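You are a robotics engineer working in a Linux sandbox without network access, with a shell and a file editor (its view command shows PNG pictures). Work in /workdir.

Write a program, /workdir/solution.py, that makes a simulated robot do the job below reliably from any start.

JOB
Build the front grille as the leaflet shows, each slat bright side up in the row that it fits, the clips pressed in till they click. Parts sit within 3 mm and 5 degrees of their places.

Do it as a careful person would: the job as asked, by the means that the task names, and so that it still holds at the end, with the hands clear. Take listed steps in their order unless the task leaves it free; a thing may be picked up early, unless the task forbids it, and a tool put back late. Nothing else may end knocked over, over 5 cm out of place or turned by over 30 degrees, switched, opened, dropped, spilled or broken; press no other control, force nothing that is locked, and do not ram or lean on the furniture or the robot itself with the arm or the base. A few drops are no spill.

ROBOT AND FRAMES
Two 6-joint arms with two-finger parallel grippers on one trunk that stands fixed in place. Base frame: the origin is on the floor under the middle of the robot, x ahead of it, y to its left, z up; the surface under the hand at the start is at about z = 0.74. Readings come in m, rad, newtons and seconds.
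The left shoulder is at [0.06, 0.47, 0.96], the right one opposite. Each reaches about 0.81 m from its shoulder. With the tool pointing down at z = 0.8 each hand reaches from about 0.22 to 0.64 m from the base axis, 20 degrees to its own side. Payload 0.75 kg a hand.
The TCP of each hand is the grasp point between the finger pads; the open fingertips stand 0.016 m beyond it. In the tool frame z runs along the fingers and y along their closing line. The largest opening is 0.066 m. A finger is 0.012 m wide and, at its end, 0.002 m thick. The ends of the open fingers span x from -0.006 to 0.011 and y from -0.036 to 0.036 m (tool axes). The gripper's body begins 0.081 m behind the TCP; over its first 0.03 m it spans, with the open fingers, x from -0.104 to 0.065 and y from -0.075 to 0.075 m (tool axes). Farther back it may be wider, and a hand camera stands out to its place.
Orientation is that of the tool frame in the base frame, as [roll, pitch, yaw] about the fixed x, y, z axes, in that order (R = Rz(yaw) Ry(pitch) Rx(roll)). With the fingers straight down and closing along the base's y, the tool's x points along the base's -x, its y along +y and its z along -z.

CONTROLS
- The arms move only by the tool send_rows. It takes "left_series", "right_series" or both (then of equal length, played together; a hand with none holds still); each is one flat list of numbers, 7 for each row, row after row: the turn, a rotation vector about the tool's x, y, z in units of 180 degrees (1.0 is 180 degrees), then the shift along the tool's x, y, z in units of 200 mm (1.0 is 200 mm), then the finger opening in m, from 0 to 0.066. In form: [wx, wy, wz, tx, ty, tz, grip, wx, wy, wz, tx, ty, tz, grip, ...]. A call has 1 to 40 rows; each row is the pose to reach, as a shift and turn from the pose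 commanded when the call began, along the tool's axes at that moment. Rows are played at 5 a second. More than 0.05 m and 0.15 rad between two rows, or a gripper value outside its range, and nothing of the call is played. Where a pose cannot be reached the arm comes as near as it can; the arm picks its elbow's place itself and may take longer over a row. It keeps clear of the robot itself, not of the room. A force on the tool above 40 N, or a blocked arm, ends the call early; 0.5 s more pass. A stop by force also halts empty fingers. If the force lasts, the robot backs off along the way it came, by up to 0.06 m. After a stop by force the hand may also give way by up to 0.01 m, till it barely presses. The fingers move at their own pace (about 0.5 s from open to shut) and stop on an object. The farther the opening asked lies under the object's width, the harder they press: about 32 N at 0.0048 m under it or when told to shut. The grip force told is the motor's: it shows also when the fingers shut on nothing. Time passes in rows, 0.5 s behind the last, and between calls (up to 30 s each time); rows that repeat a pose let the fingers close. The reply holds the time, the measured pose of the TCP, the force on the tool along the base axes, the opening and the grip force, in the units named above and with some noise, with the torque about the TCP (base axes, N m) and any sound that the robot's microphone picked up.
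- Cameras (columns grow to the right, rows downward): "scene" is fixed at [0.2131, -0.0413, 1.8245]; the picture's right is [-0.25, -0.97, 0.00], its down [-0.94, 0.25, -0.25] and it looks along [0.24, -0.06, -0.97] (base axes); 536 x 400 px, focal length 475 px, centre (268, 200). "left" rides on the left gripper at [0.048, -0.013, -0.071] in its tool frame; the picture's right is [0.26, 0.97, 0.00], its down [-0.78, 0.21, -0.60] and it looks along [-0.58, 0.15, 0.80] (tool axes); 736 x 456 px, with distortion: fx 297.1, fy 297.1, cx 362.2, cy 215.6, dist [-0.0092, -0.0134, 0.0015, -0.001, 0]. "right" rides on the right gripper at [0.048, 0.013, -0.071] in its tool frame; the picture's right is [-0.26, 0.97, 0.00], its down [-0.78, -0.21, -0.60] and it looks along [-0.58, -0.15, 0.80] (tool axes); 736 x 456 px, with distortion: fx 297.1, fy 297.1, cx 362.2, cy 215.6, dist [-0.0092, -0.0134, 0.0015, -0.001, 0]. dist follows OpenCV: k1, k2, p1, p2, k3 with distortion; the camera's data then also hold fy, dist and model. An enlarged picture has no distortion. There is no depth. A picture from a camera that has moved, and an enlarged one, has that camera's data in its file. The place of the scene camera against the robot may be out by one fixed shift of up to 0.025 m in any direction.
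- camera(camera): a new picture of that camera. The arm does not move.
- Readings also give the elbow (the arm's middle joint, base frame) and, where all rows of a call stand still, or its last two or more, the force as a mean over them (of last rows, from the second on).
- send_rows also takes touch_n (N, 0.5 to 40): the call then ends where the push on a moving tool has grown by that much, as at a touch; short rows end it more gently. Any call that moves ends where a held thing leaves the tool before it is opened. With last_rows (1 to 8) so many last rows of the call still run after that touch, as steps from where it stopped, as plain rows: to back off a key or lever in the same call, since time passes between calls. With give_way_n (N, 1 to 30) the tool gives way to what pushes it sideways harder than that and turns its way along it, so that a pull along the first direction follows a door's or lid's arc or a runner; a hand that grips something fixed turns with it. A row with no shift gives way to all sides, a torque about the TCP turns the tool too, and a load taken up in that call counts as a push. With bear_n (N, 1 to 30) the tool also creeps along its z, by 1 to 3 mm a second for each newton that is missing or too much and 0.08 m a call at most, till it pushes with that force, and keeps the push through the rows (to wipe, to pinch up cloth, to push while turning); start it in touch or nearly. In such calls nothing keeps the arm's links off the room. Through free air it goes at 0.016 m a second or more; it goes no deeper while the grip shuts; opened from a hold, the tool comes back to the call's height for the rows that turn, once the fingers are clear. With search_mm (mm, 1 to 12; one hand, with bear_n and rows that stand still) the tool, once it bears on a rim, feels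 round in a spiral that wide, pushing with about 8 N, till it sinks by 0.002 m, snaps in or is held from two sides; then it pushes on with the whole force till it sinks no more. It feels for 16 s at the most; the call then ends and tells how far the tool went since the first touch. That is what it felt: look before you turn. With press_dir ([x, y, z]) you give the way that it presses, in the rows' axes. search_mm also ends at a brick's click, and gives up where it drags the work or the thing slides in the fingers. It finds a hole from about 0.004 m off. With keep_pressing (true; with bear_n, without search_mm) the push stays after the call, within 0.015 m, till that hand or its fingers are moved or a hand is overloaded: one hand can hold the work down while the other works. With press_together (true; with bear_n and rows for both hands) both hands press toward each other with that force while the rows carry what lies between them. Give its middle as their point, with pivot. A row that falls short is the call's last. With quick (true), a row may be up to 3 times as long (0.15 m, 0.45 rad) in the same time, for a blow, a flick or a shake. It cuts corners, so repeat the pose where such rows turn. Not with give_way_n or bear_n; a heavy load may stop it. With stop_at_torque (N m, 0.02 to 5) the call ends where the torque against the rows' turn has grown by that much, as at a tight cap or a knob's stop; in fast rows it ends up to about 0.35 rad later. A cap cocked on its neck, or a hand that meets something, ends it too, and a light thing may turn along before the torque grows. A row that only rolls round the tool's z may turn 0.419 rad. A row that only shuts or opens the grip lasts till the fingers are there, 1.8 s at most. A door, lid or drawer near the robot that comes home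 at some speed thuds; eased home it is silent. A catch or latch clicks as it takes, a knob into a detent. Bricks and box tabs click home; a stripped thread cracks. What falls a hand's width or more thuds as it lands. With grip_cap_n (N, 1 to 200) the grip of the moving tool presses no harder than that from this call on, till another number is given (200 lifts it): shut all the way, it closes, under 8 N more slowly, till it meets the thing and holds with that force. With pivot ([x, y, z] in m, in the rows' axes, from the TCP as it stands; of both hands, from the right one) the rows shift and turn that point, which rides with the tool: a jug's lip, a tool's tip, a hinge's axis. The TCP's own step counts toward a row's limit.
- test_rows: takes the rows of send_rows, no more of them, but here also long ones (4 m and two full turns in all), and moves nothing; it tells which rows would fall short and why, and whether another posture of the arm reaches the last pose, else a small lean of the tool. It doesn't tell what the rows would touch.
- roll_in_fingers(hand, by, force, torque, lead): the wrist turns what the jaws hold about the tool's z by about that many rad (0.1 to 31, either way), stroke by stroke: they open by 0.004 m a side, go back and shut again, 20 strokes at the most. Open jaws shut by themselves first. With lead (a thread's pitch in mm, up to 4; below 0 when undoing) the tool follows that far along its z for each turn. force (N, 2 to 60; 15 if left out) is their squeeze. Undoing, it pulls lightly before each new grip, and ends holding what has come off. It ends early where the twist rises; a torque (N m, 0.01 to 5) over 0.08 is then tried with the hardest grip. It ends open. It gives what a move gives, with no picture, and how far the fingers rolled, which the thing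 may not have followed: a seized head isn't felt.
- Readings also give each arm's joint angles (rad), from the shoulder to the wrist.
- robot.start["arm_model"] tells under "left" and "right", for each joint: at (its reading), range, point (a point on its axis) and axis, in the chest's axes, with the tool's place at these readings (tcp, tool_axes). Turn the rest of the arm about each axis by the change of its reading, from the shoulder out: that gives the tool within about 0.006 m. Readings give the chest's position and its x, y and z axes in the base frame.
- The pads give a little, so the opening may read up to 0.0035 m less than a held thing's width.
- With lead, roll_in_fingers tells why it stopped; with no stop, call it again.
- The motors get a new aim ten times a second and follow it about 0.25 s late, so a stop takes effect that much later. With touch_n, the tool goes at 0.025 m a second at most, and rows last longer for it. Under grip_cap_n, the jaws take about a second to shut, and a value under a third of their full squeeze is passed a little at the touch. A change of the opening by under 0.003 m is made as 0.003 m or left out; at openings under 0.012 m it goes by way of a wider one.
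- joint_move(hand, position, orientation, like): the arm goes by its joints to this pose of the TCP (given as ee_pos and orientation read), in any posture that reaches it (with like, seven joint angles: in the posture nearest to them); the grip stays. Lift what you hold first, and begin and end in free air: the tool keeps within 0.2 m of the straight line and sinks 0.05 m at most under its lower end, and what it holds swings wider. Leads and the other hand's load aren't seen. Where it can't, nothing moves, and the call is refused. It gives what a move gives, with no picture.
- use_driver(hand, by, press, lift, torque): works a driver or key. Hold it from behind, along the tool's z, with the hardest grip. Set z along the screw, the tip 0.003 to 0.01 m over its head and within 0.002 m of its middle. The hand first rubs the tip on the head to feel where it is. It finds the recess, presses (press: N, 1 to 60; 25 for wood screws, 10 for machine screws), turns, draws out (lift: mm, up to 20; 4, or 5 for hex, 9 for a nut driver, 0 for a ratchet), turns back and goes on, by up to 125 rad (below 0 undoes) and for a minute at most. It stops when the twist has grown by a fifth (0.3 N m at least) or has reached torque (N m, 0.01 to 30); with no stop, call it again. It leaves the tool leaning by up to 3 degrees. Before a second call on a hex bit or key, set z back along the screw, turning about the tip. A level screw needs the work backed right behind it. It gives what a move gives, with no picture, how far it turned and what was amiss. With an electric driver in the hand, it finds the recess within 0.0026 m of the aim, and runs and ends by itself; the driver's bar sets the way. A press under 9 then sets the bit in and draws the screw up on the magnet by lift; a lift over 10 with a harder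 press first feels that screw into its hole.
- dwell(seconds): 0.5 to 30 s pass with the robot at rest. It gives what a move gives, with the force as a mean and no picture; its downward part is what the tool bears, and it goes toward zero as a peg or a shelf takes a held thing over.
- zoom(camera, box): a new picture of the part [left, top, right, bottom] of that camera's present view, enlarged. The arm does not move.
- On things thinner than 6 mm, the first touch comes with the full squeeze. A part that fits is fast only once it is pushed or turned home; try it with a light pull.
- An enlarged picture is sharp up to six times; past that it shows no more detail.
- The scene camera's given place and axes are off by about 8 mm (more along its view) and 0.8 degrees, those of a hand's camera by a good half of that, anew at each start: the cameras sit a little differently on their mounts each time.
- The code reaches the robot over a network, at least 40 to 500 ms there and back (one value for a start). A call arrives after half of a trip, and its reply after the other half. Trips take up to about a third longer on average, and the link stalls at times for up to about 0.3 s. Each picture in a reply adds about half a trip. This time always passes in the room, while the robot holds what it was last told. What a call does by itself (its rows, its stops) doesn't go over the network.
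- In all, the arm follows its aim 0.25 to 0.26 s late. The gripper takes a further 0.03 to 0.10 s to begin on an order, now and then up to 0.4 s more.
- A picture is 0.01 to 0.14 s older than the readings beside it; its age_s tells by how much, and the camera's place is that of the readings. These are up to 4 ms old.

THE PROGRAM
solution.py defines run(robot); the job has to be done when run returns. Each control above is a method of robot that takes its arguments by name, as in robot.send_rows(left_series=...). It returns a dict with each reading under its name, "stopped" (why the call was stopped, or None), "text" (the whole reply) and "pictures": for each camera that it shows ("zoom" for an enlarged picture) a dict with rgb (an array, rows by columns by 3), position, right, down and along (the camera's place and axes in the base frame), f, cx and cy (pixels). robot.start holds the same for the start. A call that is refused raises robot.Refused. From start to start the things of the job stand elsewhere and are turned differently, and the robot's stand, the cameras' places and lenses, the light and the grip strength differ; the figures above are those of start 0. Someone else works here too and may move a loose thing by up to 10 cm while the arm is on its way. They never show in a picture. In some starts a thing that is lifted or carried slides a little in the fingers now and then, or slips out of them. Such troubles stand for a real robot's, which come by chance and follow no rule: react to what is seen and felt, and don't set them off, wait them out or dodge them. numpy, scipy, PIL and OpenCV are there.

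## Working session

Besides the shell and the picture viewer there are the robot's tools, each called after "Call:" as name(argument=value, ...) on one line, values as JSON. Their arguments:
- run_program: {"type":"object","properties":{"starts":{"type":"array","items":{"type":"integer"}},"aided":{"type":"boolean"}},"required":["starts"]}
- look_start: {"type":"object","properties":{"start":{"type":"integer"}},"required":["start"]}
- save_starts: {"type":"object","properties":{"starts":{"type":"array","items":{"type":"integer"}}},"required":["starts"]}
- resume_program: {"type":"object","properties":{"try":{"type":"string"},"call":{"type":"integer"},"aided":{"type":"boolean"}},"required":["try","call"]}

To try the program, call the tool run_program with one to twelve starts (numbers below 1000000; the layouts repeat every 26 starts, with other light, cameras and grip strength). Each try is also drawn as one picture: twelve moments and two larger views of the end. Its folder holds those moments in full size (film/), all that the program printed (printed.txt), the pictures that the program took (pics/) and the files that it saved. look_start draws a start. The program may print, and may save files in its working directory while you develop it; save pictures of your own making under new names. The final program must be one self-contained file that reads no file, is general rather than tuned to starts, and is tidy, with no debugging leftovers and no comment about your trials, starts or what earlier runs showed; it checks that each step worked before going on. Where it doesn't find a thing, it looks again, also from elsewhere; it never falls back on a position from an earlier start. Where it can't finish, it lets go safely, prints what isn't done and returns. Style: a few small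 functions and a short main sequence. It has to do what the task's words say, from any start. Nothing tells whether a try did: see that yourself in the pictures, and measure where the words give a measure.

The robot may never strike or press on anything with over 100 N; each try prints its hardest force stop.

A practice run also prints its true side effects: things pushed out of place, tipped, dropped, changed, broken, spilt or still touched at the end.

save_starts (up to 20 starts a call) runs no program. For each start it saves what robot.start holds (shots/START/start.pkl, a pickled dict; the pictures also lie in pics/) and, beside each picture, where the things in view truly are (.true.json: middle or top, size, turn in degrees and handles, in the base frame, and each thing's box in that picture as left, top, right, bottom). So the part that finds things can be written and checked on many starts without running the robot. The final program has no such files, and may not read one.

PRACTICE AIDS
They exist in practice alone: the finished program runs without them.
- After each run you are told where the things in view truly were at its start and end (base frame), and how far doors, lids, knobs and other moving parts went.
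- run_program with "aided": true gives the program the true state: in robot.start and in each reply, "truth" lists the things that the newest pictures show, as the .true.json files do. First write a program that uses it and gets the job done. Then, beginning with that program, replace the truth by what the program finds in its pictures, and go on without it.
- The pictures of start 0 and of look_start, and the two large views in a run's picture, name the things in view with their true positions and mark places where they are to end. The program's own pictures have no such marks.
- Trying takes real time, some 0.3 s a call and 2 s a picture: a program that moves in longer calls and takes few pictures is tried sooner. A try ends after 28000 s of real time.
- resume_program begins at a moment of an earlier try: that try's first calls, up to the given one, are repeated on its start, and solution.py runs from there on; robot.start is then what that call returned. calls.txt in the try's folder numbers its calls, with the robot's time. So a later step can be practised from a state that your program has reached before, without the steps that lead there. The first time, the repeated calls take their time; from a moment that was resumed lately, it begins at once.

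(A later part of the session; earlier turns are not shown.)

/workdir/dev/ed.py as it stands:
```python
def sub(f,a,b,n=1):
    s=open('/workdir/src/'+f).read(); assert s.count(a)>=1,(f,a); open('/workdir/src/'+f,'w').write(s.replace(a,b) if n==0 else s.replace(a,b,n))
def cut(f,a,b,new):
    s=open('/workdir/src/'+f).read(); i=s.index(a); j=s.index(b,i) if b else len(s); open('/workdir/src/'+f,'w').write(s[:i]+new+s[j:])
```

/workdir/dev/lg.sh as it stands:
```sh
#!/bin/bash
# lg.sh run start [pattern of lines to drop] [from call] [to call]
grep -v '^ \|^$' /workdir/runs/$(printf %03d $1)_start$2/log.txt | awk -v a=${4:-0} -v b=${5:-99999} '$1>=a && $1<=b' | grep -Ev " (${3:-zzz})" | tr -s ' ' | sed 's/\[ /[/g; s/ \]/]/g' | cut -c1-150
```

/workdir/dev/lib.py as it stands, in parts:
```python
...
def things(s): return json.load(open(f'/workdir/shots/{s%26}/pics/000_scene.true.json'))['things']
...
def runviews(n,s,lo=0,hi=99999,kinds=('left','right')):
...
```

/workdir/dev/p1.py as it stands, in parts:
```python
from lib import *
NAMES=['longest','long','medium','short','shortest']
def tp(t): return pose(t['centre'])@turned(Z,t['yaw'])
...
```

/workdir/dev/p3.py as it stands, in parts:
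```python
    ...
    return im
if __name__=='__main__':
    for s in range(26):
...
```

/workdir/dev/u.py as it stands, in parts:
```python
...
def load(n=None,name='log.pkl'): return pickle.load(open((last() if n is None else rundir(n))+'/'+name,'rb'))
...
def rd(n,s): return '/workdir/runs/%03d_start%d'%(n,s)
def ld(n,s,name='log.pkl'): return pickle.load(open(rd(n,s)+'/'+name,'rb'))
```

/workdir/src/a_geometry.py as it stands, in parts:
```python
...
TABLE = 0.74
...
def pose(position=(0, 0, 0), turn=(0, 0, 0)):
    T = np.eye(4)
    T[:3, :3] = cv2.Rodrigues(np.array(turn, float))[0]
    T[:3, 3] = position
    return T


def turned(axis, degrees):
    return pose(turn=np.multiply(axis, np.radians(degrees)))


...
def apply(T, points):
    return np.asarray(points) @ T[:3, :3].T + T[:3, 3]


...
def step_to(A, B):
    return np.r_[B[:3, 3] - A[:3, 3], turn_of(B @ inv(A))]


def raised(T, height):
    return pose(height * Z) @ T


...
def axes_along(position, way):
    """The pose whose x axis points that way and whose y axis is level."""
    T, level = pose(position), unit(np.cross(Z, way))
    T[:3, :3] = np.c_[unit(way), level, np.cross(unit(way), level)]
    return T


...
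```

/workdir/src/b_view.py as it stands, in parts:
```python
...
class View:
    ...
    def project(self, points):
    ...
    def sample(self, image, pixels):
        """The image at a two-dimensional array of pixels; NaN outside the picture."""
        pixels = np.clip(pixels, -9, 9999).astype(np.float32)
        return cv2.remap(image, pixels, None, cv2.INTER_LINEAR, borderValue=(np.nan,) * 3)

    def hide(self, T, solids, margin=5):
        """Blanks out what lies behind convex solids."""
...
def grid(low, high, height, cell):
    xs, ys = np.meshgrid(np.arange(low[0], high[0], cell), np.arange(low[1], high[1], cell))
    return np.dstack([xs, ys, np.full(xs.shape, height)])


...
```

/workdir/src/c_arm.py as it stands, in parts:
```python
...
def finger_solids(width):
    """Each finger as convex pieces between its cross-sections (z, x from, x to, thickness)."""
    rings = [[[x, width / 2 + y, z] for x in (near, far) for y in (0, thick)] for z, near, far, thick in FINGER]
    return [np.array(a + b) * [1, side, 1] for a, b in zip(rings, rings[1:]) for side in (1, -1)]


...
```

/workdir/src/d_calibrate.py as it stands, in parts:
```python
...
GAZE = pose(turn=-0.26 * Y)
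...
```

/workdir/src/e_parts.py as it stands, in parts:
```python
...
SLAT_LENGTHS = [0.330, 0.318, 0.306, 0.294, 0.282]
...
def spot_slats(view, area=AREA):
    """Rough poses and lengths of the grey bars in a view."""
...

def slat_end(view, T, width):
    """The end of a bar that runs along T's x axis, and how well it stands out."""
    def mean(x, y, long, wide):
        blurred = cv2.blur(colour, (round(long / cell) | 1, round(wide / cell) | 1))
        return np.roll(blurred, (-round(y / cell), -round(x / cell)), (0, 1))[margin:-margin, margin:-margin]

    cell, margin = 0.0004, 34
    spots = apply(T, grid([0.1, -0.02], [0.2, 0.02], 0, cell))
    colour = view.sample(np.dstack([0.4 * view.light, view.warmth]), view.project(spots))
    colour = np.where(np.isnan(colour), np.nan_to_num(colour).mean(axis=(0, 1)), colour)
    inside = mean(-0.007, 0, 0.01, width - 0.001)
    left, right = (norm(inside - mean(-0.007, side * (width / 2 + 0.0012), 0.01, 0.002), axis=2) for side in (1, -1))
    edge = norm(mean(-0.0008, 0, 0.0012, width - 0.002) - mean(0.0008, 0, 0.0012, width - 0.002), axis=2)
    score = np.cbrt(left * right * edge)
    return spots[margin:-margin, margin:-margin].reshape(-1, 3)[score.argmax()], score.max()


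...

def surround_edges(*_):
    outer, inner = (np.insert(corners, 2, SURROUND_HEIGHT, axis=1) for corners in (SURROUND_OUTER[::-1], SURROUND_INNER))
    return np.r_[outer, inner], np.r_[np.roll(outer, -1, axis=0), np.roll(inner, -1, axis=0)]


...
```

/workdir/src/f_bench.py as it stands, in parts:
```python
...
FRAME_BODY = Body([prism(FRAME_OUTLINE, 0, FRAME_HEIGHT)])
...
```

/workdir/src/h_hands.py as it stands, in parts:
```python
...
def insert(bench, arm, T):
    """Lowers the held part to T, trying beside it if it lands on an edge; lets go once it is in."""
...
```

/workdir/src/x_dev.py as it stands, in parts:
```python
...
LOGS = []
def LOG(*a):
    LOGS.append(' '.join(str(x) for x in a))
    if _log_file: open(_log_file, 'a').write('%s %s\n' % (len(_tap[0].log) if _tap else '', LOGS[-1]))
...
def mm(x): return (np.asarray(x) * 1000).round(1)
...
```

View /workdir/tmp/m.png

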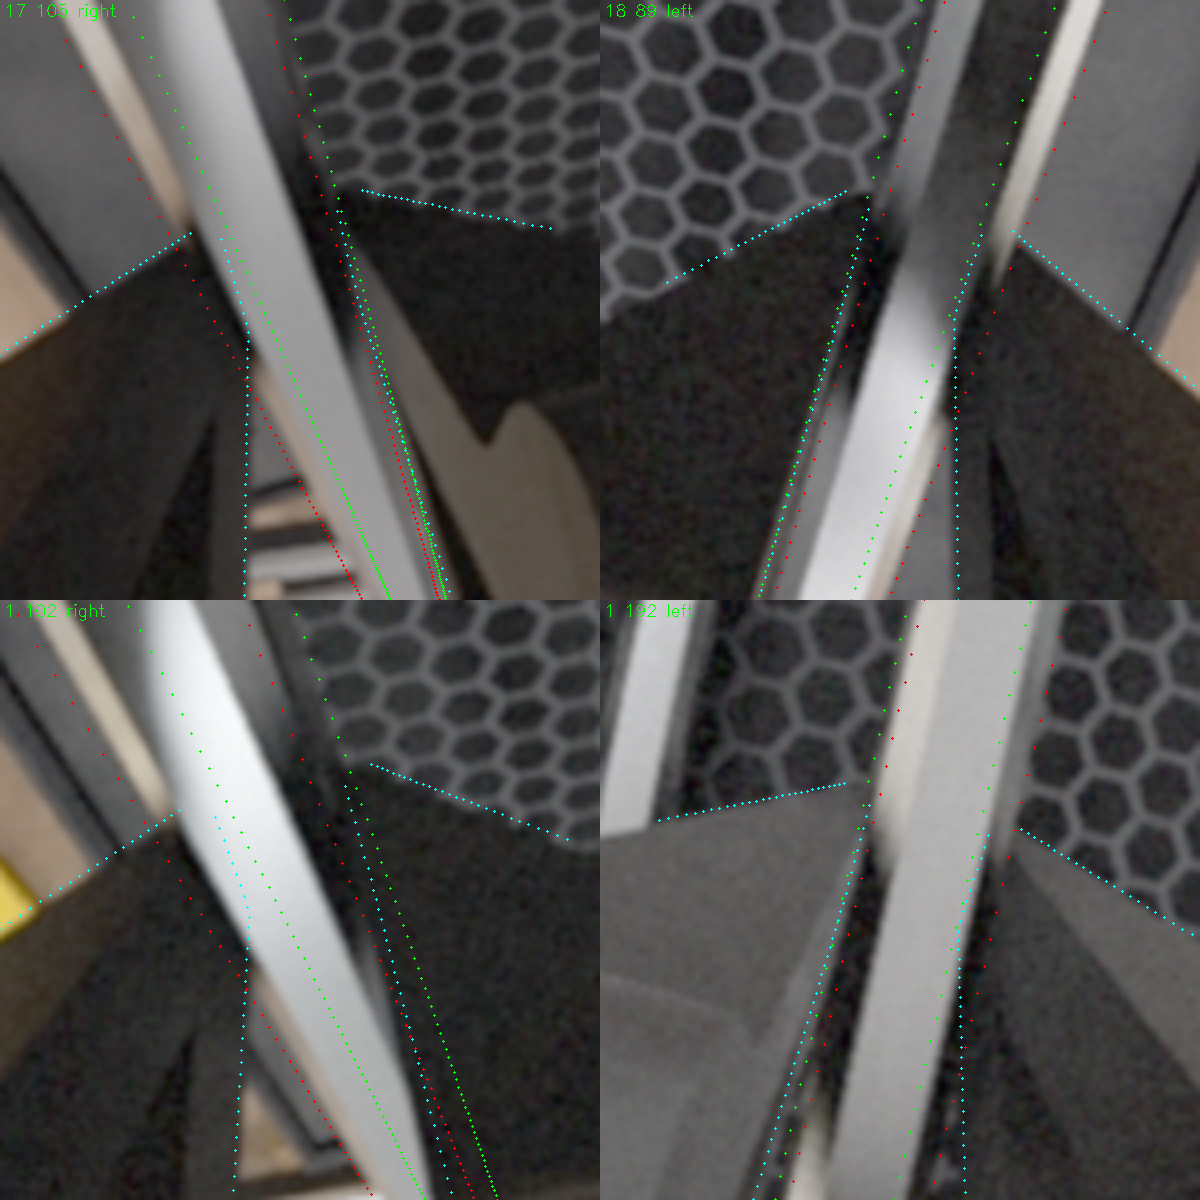

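```bash
cd /workdir/dev && cat > r3.py <<'E'
from lib import *
def tp(t): return pose(t['centre'])@turned(Z,t['yaw'])
for n,s in ((25,1),(25,17),(25,18)):
    o=ld(n,s,'out.pkl'); f0=[t for t in things(s) if t['name']=='grille frame'][0]; W=o['frame']@inv(raised(tp(f0),-0.0145))
    for call,side,tool,held,name,tr in o.get('peeks',[]):
        v=runviews(n,s,call,call)[0][0]; F=o['frame'][:3,:3]
        P=v.tool@held; c=P[:3,3] if name=='grille slat' else apply(P,[0,0,0.0075 if name=='surround' else -0.009])
        t=min([t for t in tr if name in t['name'] and 'stand' not in t['name']],key=lambda t:norm(apply(W,t['centre'])-c))
        print(s,call,side[0],name[-4:],'err',mm((apply(W,t['centre'])-c)@F),'moved since reply',mm(step_to(tool,v.tool)[:3]@F))
E
python3 r3.py; cd ..; dev/lg.sh 25 18 'make good|things|fingers|calibrated|clip |slat |travel|closed|giver' | head -70; dev/lg.sh 25 17 'zzz' 100 177
```

```text
1 102 r slat err [ 1.3 -0.2 -0.1] moved since reply [-1.1  0.6 -0.2]
1 154 r slat err [ 1.8  0.4 -1.2] moved since reply [-0.8  0.9  0. ]
1 192 l slat err [3.  0.  0.7] moved since reply [ 0.8 -0.9 -0.1]
1 287 l slat err [ 0.1  0.3 -0.9] moved since reply [ 0.7 -1.1 -0.1]
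1 325 l slat err [ 1.7 -0.7 -1. ] moved since reply [ 0.  -1.   0.2]
1 371 r ound err [1.1 0.1 0.6] moved since reply [-0.7  0.4 -0. ]
1 459 l clip err [ 0.5 -0.9 -0.7] moved since reply [0.8 0.5 0.7]
1 541 r clip err [ 0.7 -0.5 -0.5] moved since reply [-0.7  0.7  0.3]
17 105 r slat err [-1.2 -0.8 -1.5] moved since reply [ 0.8 -1.7  0.1]
17 221 r slat err [-6.1 -1.  16.1] moved since reply [ 0.9 -1.5  0.2]
18 89 l slat err [ 0.7 -0.2 -0.8] moved since reply [ 0.2  1.6 -0.1]
18 140 l slat err [ 0.6  0.1 -1.1] moved since reply [-0.1  1.1  0. ]
18 296 r slat err [ 3.   0.1 -1. ] moved since reply [-1.2 -1.   0.3]
18 338 l slat err [ 0.8 -0.7 -2.2] moved since reply [1.3 2.5 0. ]
18 388 l slat err [ 0.   0.  -0.6] moved since reply [ 0.1  1.8 -0.4]
18 437 r ound err [-0.   0.2  1. ] moved since reply [ 0.7 -1.4 -0.3]
18 485 l clip err [-1.7 -2.3 -1.6] moved since reply [ 0.3  1.8 -0.3]
18 544 r clip err [ 1.  -1.8  0.4] moved since reply [-0.9 -0.2  0.4]
80 plan 1.7 l [0. 0. -5.] 0 c0.0 0.022; l [0. 0. -5.] 0 c1.7 0.019;
84 settle 1 [0.6 0.3 0.1 -0.2 3. -1.5]
96 settle 6 [-1.1 0.5 -0.5 1.5 2.8 -2.7]
99 lowered -0.0 [-0.5 -0.4 7.9] [-10.9, 11.5, 8.5]
100 settle 0 [-0. -0.2 1. 0.5 2.7 0.2]
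103 lowered -0.0 [0.3 0.1 8.5] [-5.2, 5.7, 8.3]
106 settle 2 [-0.1 0.4 0.4 -2.6 -0.4 1.3]
110 lowered -6.0 [-1. -0.4 0.9] [-6.6, 5.7, 9.3]
118 frame 0.94 [0.5 0.4 -2.3]
118 SEATED [-0.6 0. -0.8 0. 2.7 -1.1]
129 plan 0.7 l [0. 0. -5.] 0 c0.0 0.022; l [0. 0. -5.] 0 c0.7 0.019;
135 settle 3 [-0.1 0.4 -0. 0.8 -2. -4.]
147 settle 6 [0.2 0.5 -0.9 -2.6 4.8 1.4]
150 lowered -0.0 [0. -0.4 8.1] [-2.6, 3.0, 9.7]
153 settle 2 [-0.7 -0.1 -1. 2.4 0.1 1.1]
156 lowered -0.0 [0.8 -0.5 8.8] [-2.2, 2.0, 12.2]
161 settle 4 [0. -0.8 0.5 -0.7 -0.1 2.5]
165 lowered -6.0 [-0.3 -0.6 0.7] [-2.0, 2.4, 10.2]
173 frame 0.95 [0.6 0.9 -3.9]
173 SEATED [0.2 0.3 -0.6 -0. 0.1 3.2]
266 plan 13.1 l [35. 2.8 -0.] 90 c1.8 0.028; r [1. 0. -4.9] 11 c0.0 None; r [1. 0. -4.9] 11 c3.3 0.019;
275 settle 6 [-1.3 1.1 0.3 5.4 4.6 -0.1]
286 settle 2 [-0.3 -0. 0.6 -1.1 -3.5 -2.6]
303 settle 6 [1.1 -0.3 1.1 2.1 0.6 -0.1]
307 lowered -6.0 [0.8 1.4 -0.] [1.2, 2.1, 7.4]
316 frame 0.97 [-0.1 -0.2 0.6]
316 SEATED [0.4 0. -0.3 -0. 0.2 2.7]
327 plan 0.5 l [0. 0. -5.] 0 c0.0 0.022; l [0. 0. -5.] 0 c0.5 0.019;
330 settle 0 [0.1 0.5 -0.5 -3.3 0.3 0.5]
343 settle 4 [-0.2 0.4 0.5 -0.9 0.1 0.4]
345 lowered 6.0 [-0.4 -1.4 15.4] [-2.0, 1.1, 10.1]
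348 settle 2 [-0.2 0.7 -0.2 2.2 -1.8 -1.8]
351 lowered -0.0 [-0. -2.4 9.6] [-4.0, 6.7, 11.7]
356 settle 4 [0.3 -0.8 0. 1. 2. 0.8]
360 lowered -6.0 [-1.2 -1.1 1.5] [-5.7, 6.9, 13.1]
368 frame 0.91 [0. -0.2 2.9]
368 SEATED [0.1 0.3 -0.4 0. -3.4 3.5]
379 plan 0.5 l [0. 0. -5.] 0 c0.0 0.022; l [0. 0. -5.] 0 c0.5 0.019;
382 settle 0 [-0.1 0.4 -0. 1.2 -1.1 2.]
393 settle 4 [0.7 0.1 -0.3 -3.9 -1.1 -0.7]
396 lowered -0.0 [-1. -1.7 7.1] [-2.8, 5.3, 10.2]
398 settle 1 [0.2 -0.4 1. 0.1 -1.9 -0.7]
401 lowered -0.0 [-0.5 -0.9 7.7] [-4.6, 7.0, 12.0]
402 settle 0 [-0.2 -0.5 -0.8 2.9 2.1 -0.3]
406 lowered -6.0 [-1.3 -1.9 -0.] [-2.8, 4.1, 12.0]
414 frame 0.88 [-0.1 -0.1 3.1]
414 SEATED [0.5 0. -0.5 0. -3.5 1.4]
414 ===== the surround 0
425 surround 0.77 0.97 [-1.3 -2.7 -0.7 5.3 -1.8 -19.7]
425 plan 1.0 r [-0.5 -85. 7.1] 11 c0.2 0.032; r [-0.5 -85. 7.1] 11 c0.8 0.029;
432 settle 4 [0.6 0.7 0.4 -0.2 -2.1 -0.1]
442 settle 4 [-0.4 0.4 -0.3 1.8 1.1 3.7]
444 lowered -6.0 [1.4 1.2 -1.3] [-0.2, -0.3, 6.1]
453 frame 0.43 [-0.2 -1.5 1.3]
453 SEATED 0.78 [-0.2 -0.1 -0.8 6.4 -6.4 1.2]
467 plan 2.6 l [0. 0. 4.7] 33 c1.3 0.029; l [0. 0. 4.7] 33 c1.3 0.026;
476 settle 6 [0.4 -1.2 -0.1 0.6 -1.1 1.5]
483 stand 0.53 0.0
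488 settle 2 [0.3 0.2 -0.2 2.3 -1.6 -0.3]
494 lowered -6.0 [0.1 -2.4 2.4] [-1.8, 6.0, 12.0]
512 settle 3 [0.1 -0.1 1. -0.6 -0.2 -0.8]
515 press 10.0 [0.1 0.1 -0.2] [-1.5, -2.2, 16.6] 1
516 CLICK True
530 plan 2.6 r [0. 0. 4.7] 33 c1.3 0.029; r [0. 0. 4.7] 33 c1.3 0.026;
538 settle 5 [-0.6 0.4 -1.2 1.3 -0.1 0.9]
542 stand 0.13 0.0
549 settle 4 [0.2 0.6 1.1 0.1 0.9 0.1]
555 lowered -6.0 [1.5 -0.3 0.2] [-5.6, -5.4, 12.2]
571 settle 2 [-0.4 -0.1 1.3 2.7 -5.3 2.4]
576 press 18.0 [1.8 1.4 0.8] [-6.7, -5.5, 22.7] 1
100 closed right 9.0 10.0 [1.4 2. 1.6 -2.1 1.2 1.]
112 settle 6 [1.2 -0.7 0.9 -0.4 -0.3 -4.2]
116 lowered -6.0 [2.3 0.4 6.5] [-14.0, -11.3, 16.2]
119 settle 2 [0.8 0.4 0.9 0. -3.5 -0.3]
122 lowered -0.0 [1.8 1.7 7.7] [-7.9, -5.4, 9.2]
126 settle 3 [-1. -0.2 -0.7 -1.9 3.3 -0.]
130 lowered -6.0 [1.6 0.8 6.6] [-14.5, -11.2, 17.4]
133 settle 2 [-0.2 0.8 0.1 0.8 2.4 -0.3]
136 lowered -0.0 [2.4 1.7 7.7] [-11.0, -7.6, 10.3]
143 settle 6 [0.6 0.2 1.3 2.7 0.9 2.7]
147 lowered -6.0 [1.8 1.8 6.2] [-14.5, -10.7, 15.3]
148 settle 0 [0.3 -0. 0.3 2.2 -2.2 -1.3]
151 lowered -0.0 [3.5 2. 7.5] [-1.9, -1.4, 4.9]
154 settle 2 [-0.2 0.2 0. 0.4 -1.9 2.]
156 lowered 6.0 [3.6 2.6 15.5] [-5.7, -3.4, 8.2]
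162 settle 5 [0.9 0.5 1.3 -1.5 1.1 0.5]
164 lowered 6.0 [3.8 0.3 14.6] [-9.9, -8.5, 10.4]
165 settle 0 [-0. 0.5 -0.2 0.6 -0.7 -0.4]
169 lowered -6.0 [1.1 3.3 -0.7] [-5.0, -3.0, 6.3]
177 frame 0.91 [-0.8 -3.4 -10.5]
177 slat 330.4 0 115.0 [24. 22. 21. 23.] [14. 13. 13. 14.] 23.5 -2.8
177 SEATED [-0.2 0.1 -0.1 0. 2.8 -1.8]
177 ===== slat 2 0
```

```bash
cd /workdir/dev && python3 - <<'E'
from ed import *
cut('e_parts.py','def slat_end(','def surround_edges(','''def slat_end(views, T, width):
    """The top's end of a bar that runs along T's x axis, and how well it stands out in the views."""
    def mean(x, y, long, wide):
        blurred = cv2.blur(colour, (round(long / cell) | 1, round(wide / cell) | 1))
        return np.roll(blurred, (-round(y / cell), -round(x / cell)), (0, 1))

    cell, best = 0.0004, (0, None)
    for height in np.arange(-0.02, 0.0201, 0.001):
        spots, total = apply(T, grid([0.1, -0.018], [0.2, 0.018], height, cell)), 0
        for view in views:
            colour = view.sample(view.colour, view.project(spots))
            hidden, colour = np.isnan(colour[..., 0]), np.nan_to_num(colour)
            inside = mean(-0.007, 0, 0.01, width - 0.001)
            left, right = (norm(inside - mean(-0.007, side * (width / 2 + 0.0012), 0.01, 0.002), axis=2) for side in (1, -1))
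            edge = norm(mean(-0.0008, 0, 0.0012, width - 0.002) - mean(0.0008, 0, 0.0012, width - 0.002), axis=2)
            total += (left * right * edge) ** (1 / 6) * (cv2.dilate(np.uint8(hidden), np.ones((5, 9))) == 0)
        total, spots = total[26:-26, 32:-8] / len(views), spots[26:-26, 32:-8]
        if total.max() >= best[0]:
            best = total.max(), spots.reshape(-1, 3)[total.argmax()]
    return best


def measure_slat(views, T):
    """The pose and the nominal length of the slat whose top is near T; None if the views show none."""
    def shine(across):
        line = apply(T, np.outer(np.linspace(-0.1, 0.1, 20), X) + across * Y)
        return np.nanmedian([view.sample(view.light, view.project(line)[None]) for view in views])

    for view in views:
        view.colour = np.dstack([0.4 * view.light, view.warmth])
    found = {width: [slat_end(views, T @ turned(Z, way), width) for way in (180, 0)] for width in (0.01, 0.016)}
    width = max(found, key=lambda width: found[width][0][0] + found[width][1][0])
    scores, (start, end) = zip(*found[width])
    T, seen = axes_along((start + end) / 2, end - start), norm(end - start)
    length = min(SLAT_LENGTHS, key=lambda length: abs(length - 0.0015 - seen))
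    roll = 0 if width == 0.01 else 90 * np.sign(shine(-0.006) - shine(0.006))
    LOG('slat', mm(seen), roll, np.round(shine(0)), np.round([[s for s, _ in found[w]] for w in found], 1).ravel(), mm(T[2, 3] - TABLE), mm(T[2, 0]))
    if abs(length - 0.0015 - seen) > 0.0045 or min(scores) < 3:
        return None
    return T @ pose((width - 0.026) / 2 * Z) @ turned(X, roll), length


''')
E
cat > r5.py <<'E'
from lib import *
import multiprocessing as mp
NAMES=['longest','long','medium','short','shortest']
def tp(t): return pose(t['centre'])@turned(Z,t['yaw'])
def job(a):
    n,s=a; out=[]; cv2.setNumThreads(1)
    o=ld(n,s,'out.pkl')
    if 'cal' not in o: return out
    f0=[t for t in things(s) if t['name']=='grille frame'][0]; W=o['frame']@inv(raised(tp(f0),-0.0145))
    L=[l.split() for l in open(rd(n,s)+'/log.txt') if re.match(r'\d+ slat \d',l)]
    calls=sorted({int(l[0]) for l in L})[:14]
    allv,_=runviews(n,s,60,max(calls))
    for c in calls:
        vs=[v for v in allv if c-4<=v.call<=c][-2:]
        if len(vs)<2: continue
        for v in vs: v.hide(v.tool,finger_solids(v.width))
        seated=any(l.startswith(f'{c} SEATED') for l in open(rd(n,s)+'/log.txt'))
        aim=np.mean([v.T[:3,3]+0.25*(v.tool@GAZE)[:3,2] for v in vs],axis=0)
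        if seated:
            seat=min((o['frame']@pose([0,0.054-0.027*r,0.024]) for r in range(5)),key=lambda T:norm((T[:3,3]-aim)[:2])); guesses=[seat]
        else:
            for v in vs: v.hide(o['frame'],FRAME_BODY.solids,1)
            guesses=[T for T,_ in spot_slats(vs[0],aim[:2]+[[-0.25],[0.25]]) if abs(apply(inv(T),aim)[1])<0.06]
        for g in guesses:
            t0=time.time(); r=measure_slat(vs,g); txt=LOGS[-1]
            if r and not seated:
                t=[t for t in things(s) if t['name']==NAMES[SLAT_LENGTHS.index(r[1])]+' grille slat']
                txt+=' err '+str(mm((r[0][:3,3]-apply(W,t[0]['centre']))@(W@tp(t[0]))[:3,:3])) if t else ''
            out.append(f"{n} {s} {c} {'S' if seated else ' '} off {mm(apply(inv(g),aim)[1]):.0f} {txt} {r and round(r[1]*1000)} {time.time()-t0:.1f}s")
    return out
import re
if __name__=='__main__':
    for out in mp.Pool(2).imap(job,[(25,1),(25,17),(25,18),(20,0),(20,2),(20,9)]): print('\n'.join(re.sub(' +',' ',l) for l in out))
E
time OMP_NUM_THREADS=1 python3 r5.py
```

```text
25 1 78 off 0 slat 328.0 0 106.0 [5.6 5.3 4.9 4.7] 26.5 9.1 err [-0.8 0.2 -1. ] 330 0.7s
25 1 117 S off -1 slat 326.0 0 126.0 [5.3 5. 4.1 3.9] 23.5 3.1 330 0.7s
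25 1 128 off 0 slat 316.0 0 105.0 [5.2 5.6 4.6 4.9] 26.5 -3.2 err [ 0.4 0.6 -1. ] 318 0.7s
25 1 170 S off -0 slat 314.0 0 118.0 [5.2 4.9 4. 3.8] 23.5 3.2 318 0.7s
25 1 181 off -2 slat 303.6 0 104.0 [5.1 5.4 4.6 4.7] 26.5 3.3 err [-0.1 0.3 -1. ] 306 0.7s
25 1 265 S off -0 slat 302.9 0 136.0 [6.2 5.6 4.9 4.8] 30.5 75.9 306 0.7s
25 1 276 off -6 slat 289.6 0 100.0 [5.3 4.9 4.7 4.4] 16.5 3.5 err [-0. 0.2 1. ] 294 0.7s
25 1 303 S off -0 slat 291.2 0 128.0 [5.5 4.9 4.2 3.7] 23.0 0.0 294 0.7s
25 1 314 off 2 slat 280.0 0 107.0 [5.2 5.6 4.7 4.8] 26.5 3.6 err [-0.1 0.6 -1. ] 282 0.7s
25 1 350 S off -2 slat 278.8 0 121.0 [5.3 4.7 4.1 3.6] 23.5 3.6 282 0.7s
25 17 78 off -1 slat 328.4 0 105.0 [5.4 5.6 4.8 5.1] 26.0 -6.1 err [ 0.5 1.1 -1.5] 330 0.7s
25 17 78 off -40 slat 316.0 0 122.0 [5.8 5.1 5.1 5. ] 26.5 -9.5 err [ 0.6 1.7 -1. ] 318 0.7s
25 17 177 S off -2 slat 327.6 0 115.0 [4.8 4.7 3.7 3.7] 22.5 -3.1 330 0.7s
25 17 188 off -3 slat 316.8 0 99.0 [5.4 5.2 4.7 4.8] 25.5 -9.5 err [ 0.6 1.5 -2. ] 318 0.7s
25 17 188 off -42 slat 278.4 0 120.0 [5.7 5.4 5. 5.1] 29.5 10.8 err [0.8 2.6 2. ] 282 0.7s
25 17 194 off -1 slat 305.2 0 107.0 [5.6 4.6 4.7 4.2] 25.5 -3.3 err [ 1.1 1.8 -2. ] 306 0.7s
25 17 236 S off -4 slat 303.6 0 111.0 [4.9 5.2 3.8 4.1] 22.5 3.3 306 0.7s
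25 17 247 off -1 slat 294.1 90.0 29.0 [5.4 5.8 5.6 5.8] 10.0 0.0 err [1.7 0.6 0.5] 294 0.7s
25 17 253 off -42 slat 278.0 0 121.0 [5.8 5.5 5.1 5.2] 30.0 14.4 err [1.1 2.5 2.5] 282 0.7s
25 17 253 off -4 slat 316.0 0 98.0 [5.4 5.2 4.6 4.8] 26.5 -3.2 err [ 1.2 1.7 -1. ] 318 0.7s
25 17 259 off -3 slat 280.8 0 98.0 [5.3 5.6 4.6 5.1] 26.0 -7.1 err [ 0. 1.6 -1.5] 282 0.7s
25 17 268 off -38 slat 265.3 0 135.0 [2.3 5.5 1.9 5.2] 15.5 79.2 None 0.7s
25 17 268 off 1 slat 317.6 0 115.0 [5.7 5.3 4.9 4.8] 25.0 -6.3 err [ 1.1 1.4 -2.5] 318 0.7s
25 17 274 off 4 slat 278.5 0 108.0 [5.5 5.4 4.8 4.9] 30.0 28.7 err [2. 1.7 2.5] 282 0.7s
25 17 274 off 42 slat 320.6 0 86.0 [5.5 4.7 5. 4.6] 20.0 -37.4 err [ 0.1 -0.9 -7.5] 318 0.7s
25 17 280 off 21 slat 294.0 90.0 31.0 [5.6 5.5 5.9 5.7] 10.0 0.0 err [2. 0.5 0.5] 294 0.7s
25 17 291 off 2 slat 294.4 90.0 29.0 [5.4 5.6 5.6 5.8] 9.5 -3.4 err [1.4 0.6 0. ] 294 0.7s
25 17 297 off -40 slat 280.0 0 122.0 [5.8 5.6 5.2 5.4] 28.0 14.3 err [1. 2.2 0.5] 282 0.7s
25 17 297 off -1 slat 317.2 0 104.0 [5.4 5.2 4.7 4.8] 25.5 -9.5 err [ 0.6 1.6 -2. ] 318 0.7s
25 17 303 off -3 slat 280.4 0 100.0 [5.4 5.7 4.7 5.1] 26.5 -10.7 err [-0.1 1.3 -1. ] 282 0.7s
25 18 80 off -39 slat 286.3 0 121.0 [2.5 5.7 2.5 5. ] 35.0 -48.9 None 0.8s
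25 18 80 off 0 slat 328.0 0 101.0 [5.6 5.6 5. 5. ] 26.5 9.1 err [-3.3 0.5 -1. ] 330 0.7s
25 18 80 off 39 slat 315.7 0 99.0 [5.5 5.4 5. 5.2] 27.0 6.3 err [-2.8 0.6 -0.5] 318 0.7s
25 18 118 S off -2 slat 326.8 0 137.0 [5.2 5.3 4.2 4. ] 22.5 -3.1 330 0.7s
25 18 129 off 38 slat 279.2 0 97.0 [5.5 5.5 5.1 5.2] 27.5 10.7 err [-2.8 1.2 0. ] 282 0.7s
25 18 129 off -0 slat 315.2 0 98.0 [5.6 5.6 5. 5.1] 27.0 6.3 err [-2.9 0.1 -0.5] 318 0.7s
25 18 173 S off 1 slat 314.4 0 122.0 [4.9 4.9 3.9 3.9] 23.0 -6.4 318 0.8s
25 18 184 off -3 slat 305.6 90.0 31.0 [5.7 5.4 6. 5.8] 10.0 0.0 err [ 1.2 -1.3 0.5] 306 0.7s
25 18 190 off -1 slat 291.6 0 104.0 [5.5 5.7 5. 5. ] 27.0 6.9 err [-3.1 0.9 -0.5] 294 0.7s
25 18 196 off -4 slat 280.0 0 100.0 [5.4 5.6 4.9 4.9] 26.5 3.6 err [-2.3 0.5 -1. ] 282 0.7s
25 18 205 off 0 slat 294.4 0 106.0 [5.5 5.6 5. 5. ] 25.0 6.8 err [-3. 0.8 -2.5] 294 0.7s
25 18 211 off 0 slat 282.0 0 106.0 [5.5 5.7 5. 5.1] 25.0 7.1 err [-2.4 0.6 -2.5] 282 0.6s
25 18 222 off -3 slat 306.4 90.0 29.0 [5.4 5.3 5.7 5.7] 9.5 3.3 err [ 1.4 -1.7 0. ] 306 0.6s
25 18 228 off -2 slat 292.8 0 100.0 [5.5 5.6 5. 4.9] 26.5 10.2 err [-3.4 0.7 -1. ] 294 0.6s
25 18 234 off -3 slat 279.6 0 102.0 [5.5 5.7 4.9 5. ] 27.0 7.2 err [-2.2 0.5 -0.5] 282 0.7s
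25 18 243 off 2 slat 292.8 0 103.0 [5.4 5.6 5. 5. ] 26.0 6.8 err [-3.2 0.8 -1.5] 294 0.7s
25 18 249 off -16 slat 292.0 0 87.0 [5.4 5.6 5.1 5. ] 26.5 3.4 err [-2.7 0.4 -1. ] 294 0.7s
20 0 79 off -2 slat 326.8 0 116.0 [6. 6.2 5.3 5.4] 27.5 3.1 err [-2.7 1.2 0. ] 330 0.7s
20 0 79 off 37 slat 309.2 0 132.0 [6.1 2.8 5.6 2.7] 35.0 51.7 None 0.7s
20 0 79 off -40 slat 290.4 0 115.0 [5.8 6.1 5.4 5.5] 28.0 0.0 err [-2.9 0.9 0.5] 294 0.7s
20 0 108 S off 1 slat 326.0 0 115.0 [4.7 5. 3.5 3.7] 23.5 3.1 330 0.6s
20 0 119 off -1 slat 314.4 0 117.0 [6. 6.2 5.4 5.4] 27.5 -3.2 err [-2.4 1.4 0. ] 318 0.7s
20 0 119 off 38 slat 274.6 0 134.0 [6. 2.8 5.5 2.6] 34.5 61.9 None 0.7s
20 0 145 S off 2 slat 315.6 0 116.0 [4.8 4.9 3.6 3.7] 22.0 6.3 318 0.7s
20 0 156 off -3 slat 303.6 0 117.0 [6.2 6.1 5.6 5.4] 26.5 3.3 err [-2. 1.4 -1. ] 306 0.7s
20 0 156 off -42 slat 280.4 0 114.0 [5.8 5.9 5.4 5.4] 26.0 0.0 err [-1.5 0.4 -1.5] 282 0.7s
20 0 180 S off 1 slat 302.0 0 112.0 [4.9 4.8 3.7 3.6] 23.5 3.3 306 0.7s
20 0 191 off -2 slat 290.8 0 112.0 [5.9 6.1 5.3 5.4] 27.5 3.4 err [-3.4 2. 0. ] 294 0.7s
20 0 230 S off 4 slat 289.2 0 121.0 [5.4 4.8 4.2 3.8] 24.5 3.5 294 0.7s
20 0 241 off -3 slat 278.8 0 105.0 [5.9 6. 5.3 5.2] 27.5 3.6 err [-1.8 1.4 0. ] 282 0.7s
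20 0 274 S off 5 slat 278.8 0 118.0 [5.4 4.7 4.2 3.5] 23.0 0.0 282 0.7s
20 2 78 off 1 slat 328.0 0 96.0 [5.9 5.7 5.2 5.1] 26.0 0.0 err [-2.4 0.8 -1.5] 330 0.7s
20 2 78 off -39 slat 323.4 0 113.0 [2.2 5.8 2. 5.3] 17.0 61.8 None 0.8s
20 2 110 S off -1 slat 326.4 0 117.0 [5.1 4.8 4. 3.8] 23.0 6.1 330 0.7s
20 2 121 off 3 slat 316.0 0 98.0 [5.6 5.7 4.9 5.1] 26.0 -6.3 err [-2.4 0.5 -1.5] 318 0.7s
20 2 121 off -24 slat 272.8 0 111.0 [2.9 5.4 2.8 5.3] 34.5 -55.0 None 0.7s
20 2 150 S off -1 slat 315.6 0 120.0 [5. 4.9 3.9 3.8] 22.0 0.0 318 0.7s
20 2 161 off 5 slat 304.4 0 91.0 [5.7 5.7 5. 5.1] 26.0 6.6 err [-0.5 0.6 -1.5] 306 0.7s
20 2 197 S off -1 slat 302.0 0 116.0 [4.9 4.8 3.8 3.8] 23.5 3.3 306 0.7s
20 2 208 off -10 slat 290.0 0 91.0 [5.4 5.2 5. 4.7] 16.5 3.4 err [ 3.2 -0.5 1. ] 294 0.7s
20 2 251 S off -1 slat 290.4 0 114.0 [5. 4.8 4. 3.7] 23.5 3.4 294 0.7s
20 2 262 off 4 slat 280.8 0 91.0 [5.9 5.7 5.2 5.1] 26.0 7.1 err [-1.5 1.3 -1.5] 282 0.7s
20 2 295 S off -2 slat 279.2 0 101.0 [4.8 4.7 3.7 3.6] 23.0 0.0 282 0.7s
20 9 79 off -3 slat 328.0 0 99.0 [5.4 5.1 4.7 4.6] 26.0 0.0 err [ 1. 0.4 -1.5] 330 0.7s
20 9 79 off 37 slat 315.2 0 90.0 [5.4 4.9 4.9 4.7] 26.5 3.2 err [ 1.1 0.4 -1. ] 318 0.7s
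20 9 102 S off -3 slat 326.4 0 128.0 [5.5 4.9 4.3 3.7] 23.5 -3.1 330 0.7s
20 9 113 off -1 slat 314.0 0 91.0 [5.3 4.9 4.6 4.4] 27.5 3.2 err [ 1.2 -0.1 0. ] 318 0.7s
20 9 113 off 38 slat 278.4 0 88.0 [5. 4.7 4.6 4.4] 27.5 10.8 err [0.1 1.2 0. ] 282 0.7s
20 9 153 S off -4 slat 314.4 0 129.0 [5.4 4.9 4.3 3.7] 23.5 -3.2 318 0.7s
20 9 164 off -2 slat 303.6 0 100.0 [5.5 5.2 4.8 4.6] 26.5 3.3 err [ 0.3 0.1 -1. ] 306 0.7s
20 9 164 off -41 slat 279.6 0 114.0 [2.3 5.1 2.1 4.6] 26.5 10.7 None 0.7s
20 9 187 S off -0 slat 303.6 0 117.0 [4.9 5. 3.8 3.9] 22.5 3.3 306 0.7s
20 9 198 off -3 slat 291.3 0 99.0 [5.1 5.2 4.5 4.7] 22.5 58.4 err [-0.6 -0.3 -1. ] 294 0.7s
20 9 232 S off -1 slat 291.6 0 120.0 [5.1 4.7 3.9 3.5] 22.5 3.4 294 0.8s
20 9 243 off -1 slat 279.2 0 95.0 [5.4 5. 4.7 4.5] 27.0 0.0 err [ 1. 0.5 -0.5] 282 0.7s
20 9 264 S off -2 slat 279.2 0 115.0 [5.2 4.6 4. 3.6] 23.0 0.0 282 0.7s
real	0m43.485s
user	1m19.874s
sys	0m0.828s
```

```bash
cd /workdir && grep -l "left the tool" runs/*/log.txt; dev/lg.sh 20 9 'make good|things|fingers|calibrated|settle|frame|clip ' | cut -c1-120 | head -90; python3 - <<'E'
import sys; sys.path.insert(0,'dev')
from lib import *
import glob
for f in sorted(glob.glob('/workdir/runs/0[12]*/out.pkl')):
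    o=pickle.load(open(f,'rb'))
    for i,(n,kw,r) in enumerate(o.get('log',[])):
        if r.get('stopped') and 'left the' in str(r['stopped']):
            side=[k for k in kw if 'series' in k][0].split('_')[0]
            print(f,i+1,r['stopped'],len(kw[side+'_series'])//7,'rows',np.round(o['log'][i-1][2].get(side+'_ee_pos'),3),np.round(r[side+'_ee_pos'],3),r['t']-o['log'][i-1][2]['t'],r.get('heard'),r[side+'_grip_width'])
E
```

```text
runs/020_start9/log.txt
runs/022_start9/log.txt
67 ===== slat 1 0
79 slat 332.8 0 100.0 [26. 32. 27. 24.] [20. 24. 22. 20.] 25.4 2.8
79 slat 320.5 0 91.0 [26. 34. 25. 24.] [23. 25. 22. 22.] 25.7 0.8
79 slat 245.7 0 125.0 [7. 0. 26. 31.] [7. 0. 24. 24.] -13.2 357.7
79 plan 2.0 l [0. 0. -5.] 0 c0.0 0.022; l [0. 0. -5.] 0 c2.0 0.019;
87 closed left 9.0 10.0 [0.6 0.4 -0.3 -3. -0.3 0.7]
93 lowered 5.0 [0.2 -0.7 5.9] [-1.3, 1.4, 2.4]
94 lowered -6.0 [0.1 -1. -0.6] [-5.9, 8.1, 6.5]
102 slat 330.4 0 129.0 [30. 31. 22. 26.] [17. 18. 12. 15.] 23.5 -3.1
102 SEATED [-0.2 -0.2 -0.2 -0. 3.1 0.2]
102 ===== slat 2 0
113 slat 319.2 0 91.0 [25. 31. 26. 23.] [19. 23. 21. 19.] 26.7 -0.0
113 slat 283.2 0 88.0 [23. 27. 22. 22.] [20. 22. 20. 19.] 27.1 8.9
113 plan 1.0 l [0. 0. -5.] 0 c0.0 0.022; l [0. 0. -5.] 0 c1.0 0.019;
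122 closed left 9.0 10.0 [-2.1 -0.3 -0.9 0.4 -5.2 -0.3]
130 lowered 5.0 [0.4 0.2 7.8] [-2.9, 4.7, 2.4]
131 lowered -6.0 [0.1 0.2 5.7] [-4.1, 6.1, 14.8]
137 lowered 5.0 [3.1 0.1 8.] [-0.6, 0.3, 2.9]
138 lowered -6.0 [4.1 0.8 7.3] [-3.2, 5.2, 14.2]
144 lowered 5.0 [-2.2 -0.3 7.4] [-3.6, 3.3, 3.8]
145 lowered -6.0 [-1.3 -0.5 -0.8] [-2.8, 3.2, 7.6]
153 slat 318.3 0 129.0 [27. 33. 21. 27.] [15. 19. 12. 16.] 23.5 -3.1
153 SEATED [0.6 -0.7 -0.2 -0. 3.1 3.4]
153 ===== slat 3 0
164 slat 307.3 0 100.0 [27. 34. 29. 25.] [20. 26. 22. 20.] 26.7 0.1
164 slat 512.4 0 114.0 [16. 0. 26. 27.] [13. 0. 22. 22.] -134.6 638.0
164 plan 0.5 l [0. 0. -5.] 0 c0.0 0.022; l [0. 0. -5.] 0 c0.5 0.019;
172 closed left 9.0 10.0 [-1.2 -0.6 -0.4 2.9 -2.4 -0.5]
177 lowered 5.0 [0.2 -0.1 6.2] [1.6, -1.7, 2.2]
178 lowered -6.0 [0.6 -0. 1.9] [-4.3, 6.4, 10.9]
187 slat 307.2 0 117.0 [26. 23. 24. 27.] [15. 14. 14. 16.] 22.7 2.4
187 SEATED [0.1 0. -0.3 -0. -2.4 -2.8]
187 ===== slat 4 0
198 slat 294.9 0 99.0 [23. 29. 30. 25.] [18. 23. 24. 20.] 22.9 57.2
198 plan 0.5 l [0. 0. -5.] 0 c0.0 0.022; l [0. 0. -5.] 0 c0.5 0.019;
204 closed left 8.8 10.0 [-0.1 0.1 0.2 -1.1 -0.5 -1.4]
212 lowered 5.0 [-0.1 0.1 8.2] [0.1, 0.7, 3.8]
213 lowered -6.0 [0.4 0.2 6.9] [-7.2, 13.4, 18.0]
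216 lowered 5.0 [0.1 -0.3 8.] [-1.0, 2.8, 4.5]
217 lowered -6.0 [0.7 0.1 6.8] [-5.6, 10.4, 15.5]
223 lowered 5.0 [-2. -1.6 7.1] [-3.7, 5.7, 4.9]
224 lowered -6.0 [-1.9 -1. -0.4] [-3.1, 5.7, 10.1]
232 slat 294.9 0 120.0 [28. 25. 22. 23.] [16. 14. 12. 13.] 23.0 -0.0
232 SEATED [-0.8 -0.4 -0.2 0. 0. -2.8]
232 ===== slat 5 0
243 slat 283.5 0 95.0 [27. 31. 27. 23.] [21. 24. 22. 19.] 26.7 0.1
243 plan 0.5 l [0. 0. -5.] 0 c0.0 0.022; l [0. 0. -5.] 0 c0.5 0.019;
251 closed left 8.8 10.0 [-0.3 -1.2 -0.3 3.7 0.3 3.3]
255 lowered 5.0 [-0.7 -0.3 5.8] [0.2, 0.3, 1.8]
256 lowered -6.0 [-0.4 -0.1 -0.3] [-1.3, 4.2, 11.2]
264 slat 282.5 0 115.0 [27. 26. 20. 22.] [16. 15. 12. 13.] 23.5 3.4
264 SEATED [0.1 0. -0. -0. -3.4 -2.9]
264 ===== the surround 0
275 surround 0.82 0.96 [-0.9 0. -0.6 -3.1 -0.7 19.9]
275 plan 0.0 r [0. -85. 7.] 0 c0.0 0.032; r [0. -85. 7.] 0 c0.0 0.029;
282 closed right 19.4 20.0 [-0.5 0.3 -0.4 1.3 1.3 -0.7]
284 STOP send_rows stopped in row 6 (right hand): the held thing left the tool; the commanded pose is now the measured o
284 TROUBLE the right arm was stopped: stopped in row 6 (right hand): the held thing left the tool; the commanded pose i
285 ===== the surround 1
297 surround 0.7 0.91 [-4.4 1.4 14.9 153. 39.4 -19.3]
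297 plan 1.8 r [-0.5 -85. 7.1] 11 c1.6 0.032; r [-0.5 -85. 7.1] 11 c0.2 0.029;
306 closed right 19.4 20.0 [0.6 -0. 0.2 0.4 0.2 -3.4]
313 lowered -6.0 [-1.3 -1.4 2.2] [-3.3, -6.9, 13.1]
314 lowered -6.0 [-1.3 -1.3 2.2] [-2.7, -7.5, 14.2]
322 SEATED 0.81 [-0.2 0.2 -0.8 4.1 0.9 -3.2]
336 plan 3.7 r [1.6 0. 2.5] 33 c2.4 0.029; r [1.6 0. 2.5] 33 c1.4 0.026;
344 closed right 16.6 17.0 [0.6 -0.6 -0.5 0.7 2.8 0.9]
350 lowered 17.0 [5.1 -1.4 31.7] [-1.5, -3.5, 10.4]
352 lowered 17.0 [7. -1.7 31.4] [-3.7, -7.4, 9.8]
354 lowered 17.0 [6.8 0.1 31.6] [-0.5, -1.2, 10.0]
358 lowered 17.0 [2.7 1.1 31.7] [-4.1, -9.5, 10.6]
364 lowered 17.0 [2.5 -1.1 31.8] [-1.6, -2.6, 9.5]
369 lowered 17.0 [2. -4.1 31.5] [-4.5, -9.0, 11.3]
371 lowered 17.0 [4.6 -4.7 31.3] [-3.0, -6.5, 10.4]
373 lowered 17.0 [9.9 -1.8 31.3] [-1.4, -2.3, 9.4]
376 lowered 17.0 [8.6 1.3 31.5] [-2.6, -6.5, 9.4]
378 lowered 17.0 [5.3 3.3 31.1] [-4.0, -9.8, 12.5]
384 lowered 17.0 [2. 3.3 31.2] [-2.1, -9.1, 11.6]
388 lowered 17.0 [0.3 1.2 31.3] [-2.4, -3.0, 10.2]
393 lowered 17.0 [-0.3 -1.4 31.7] [-1.5, -5.4, 10.6]
395 lowered 17.0 [0.1 -5.4 31.2] [-2.4, -6.2, 10.1]
399 lowered 17.0 [3.6 -6.6 31.6] [-1.1, -1.6, 10.5]
402 lowered 17.0 [5. -6.6 31.3] [-3.8, -8.5, 11.7]
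404 lowered 17.0 [8.8 -4.6 31.2] [-1.7, -4.3, 10.5]
405 TROUBLE the part does not go into its place
408 STOP send_rows stopped in row 10 (right hand): the force on the tool passed its limit at 44 N (the readings are from
425 plan 0.1 r [0. 0. 2.] 0 c0.1 0.029; r [0. 0. 2.] 0 c0.0 0.026;
434 closed right 16.3 17.0 [0.6 0.9 1.3 -0.3 3.9 -1.3]
441 lowered 17.0 [1.2 0.6 22.2] [0.0, 1.3, 10.7]
442 lowered -6.0 [13.5 0.7 20.5] [-3.6, -1.8, 21.9]
/workdir/runs/020_start9/out.pkl 284 stopped in row 6 (right hand): the held thing left the tool; the commanded pose is now the measured one 15 rows [ 0.473 -0.27   0.829] [ 0.427 -0.146  0.841] 2.5 None 0.0Traceback (most recent call last):
  File "<stdin>", line 9, in <module>
    return _wrapfunc(a, 'round', decimals=decimals, out=out)
    return _wrapit(obj, method, *args, **kwds)
    result = getattr(arr, method)(*args, **kwds)
TypeError: unsupported operand type(s) for *: 'NoneType' and 'float'
```

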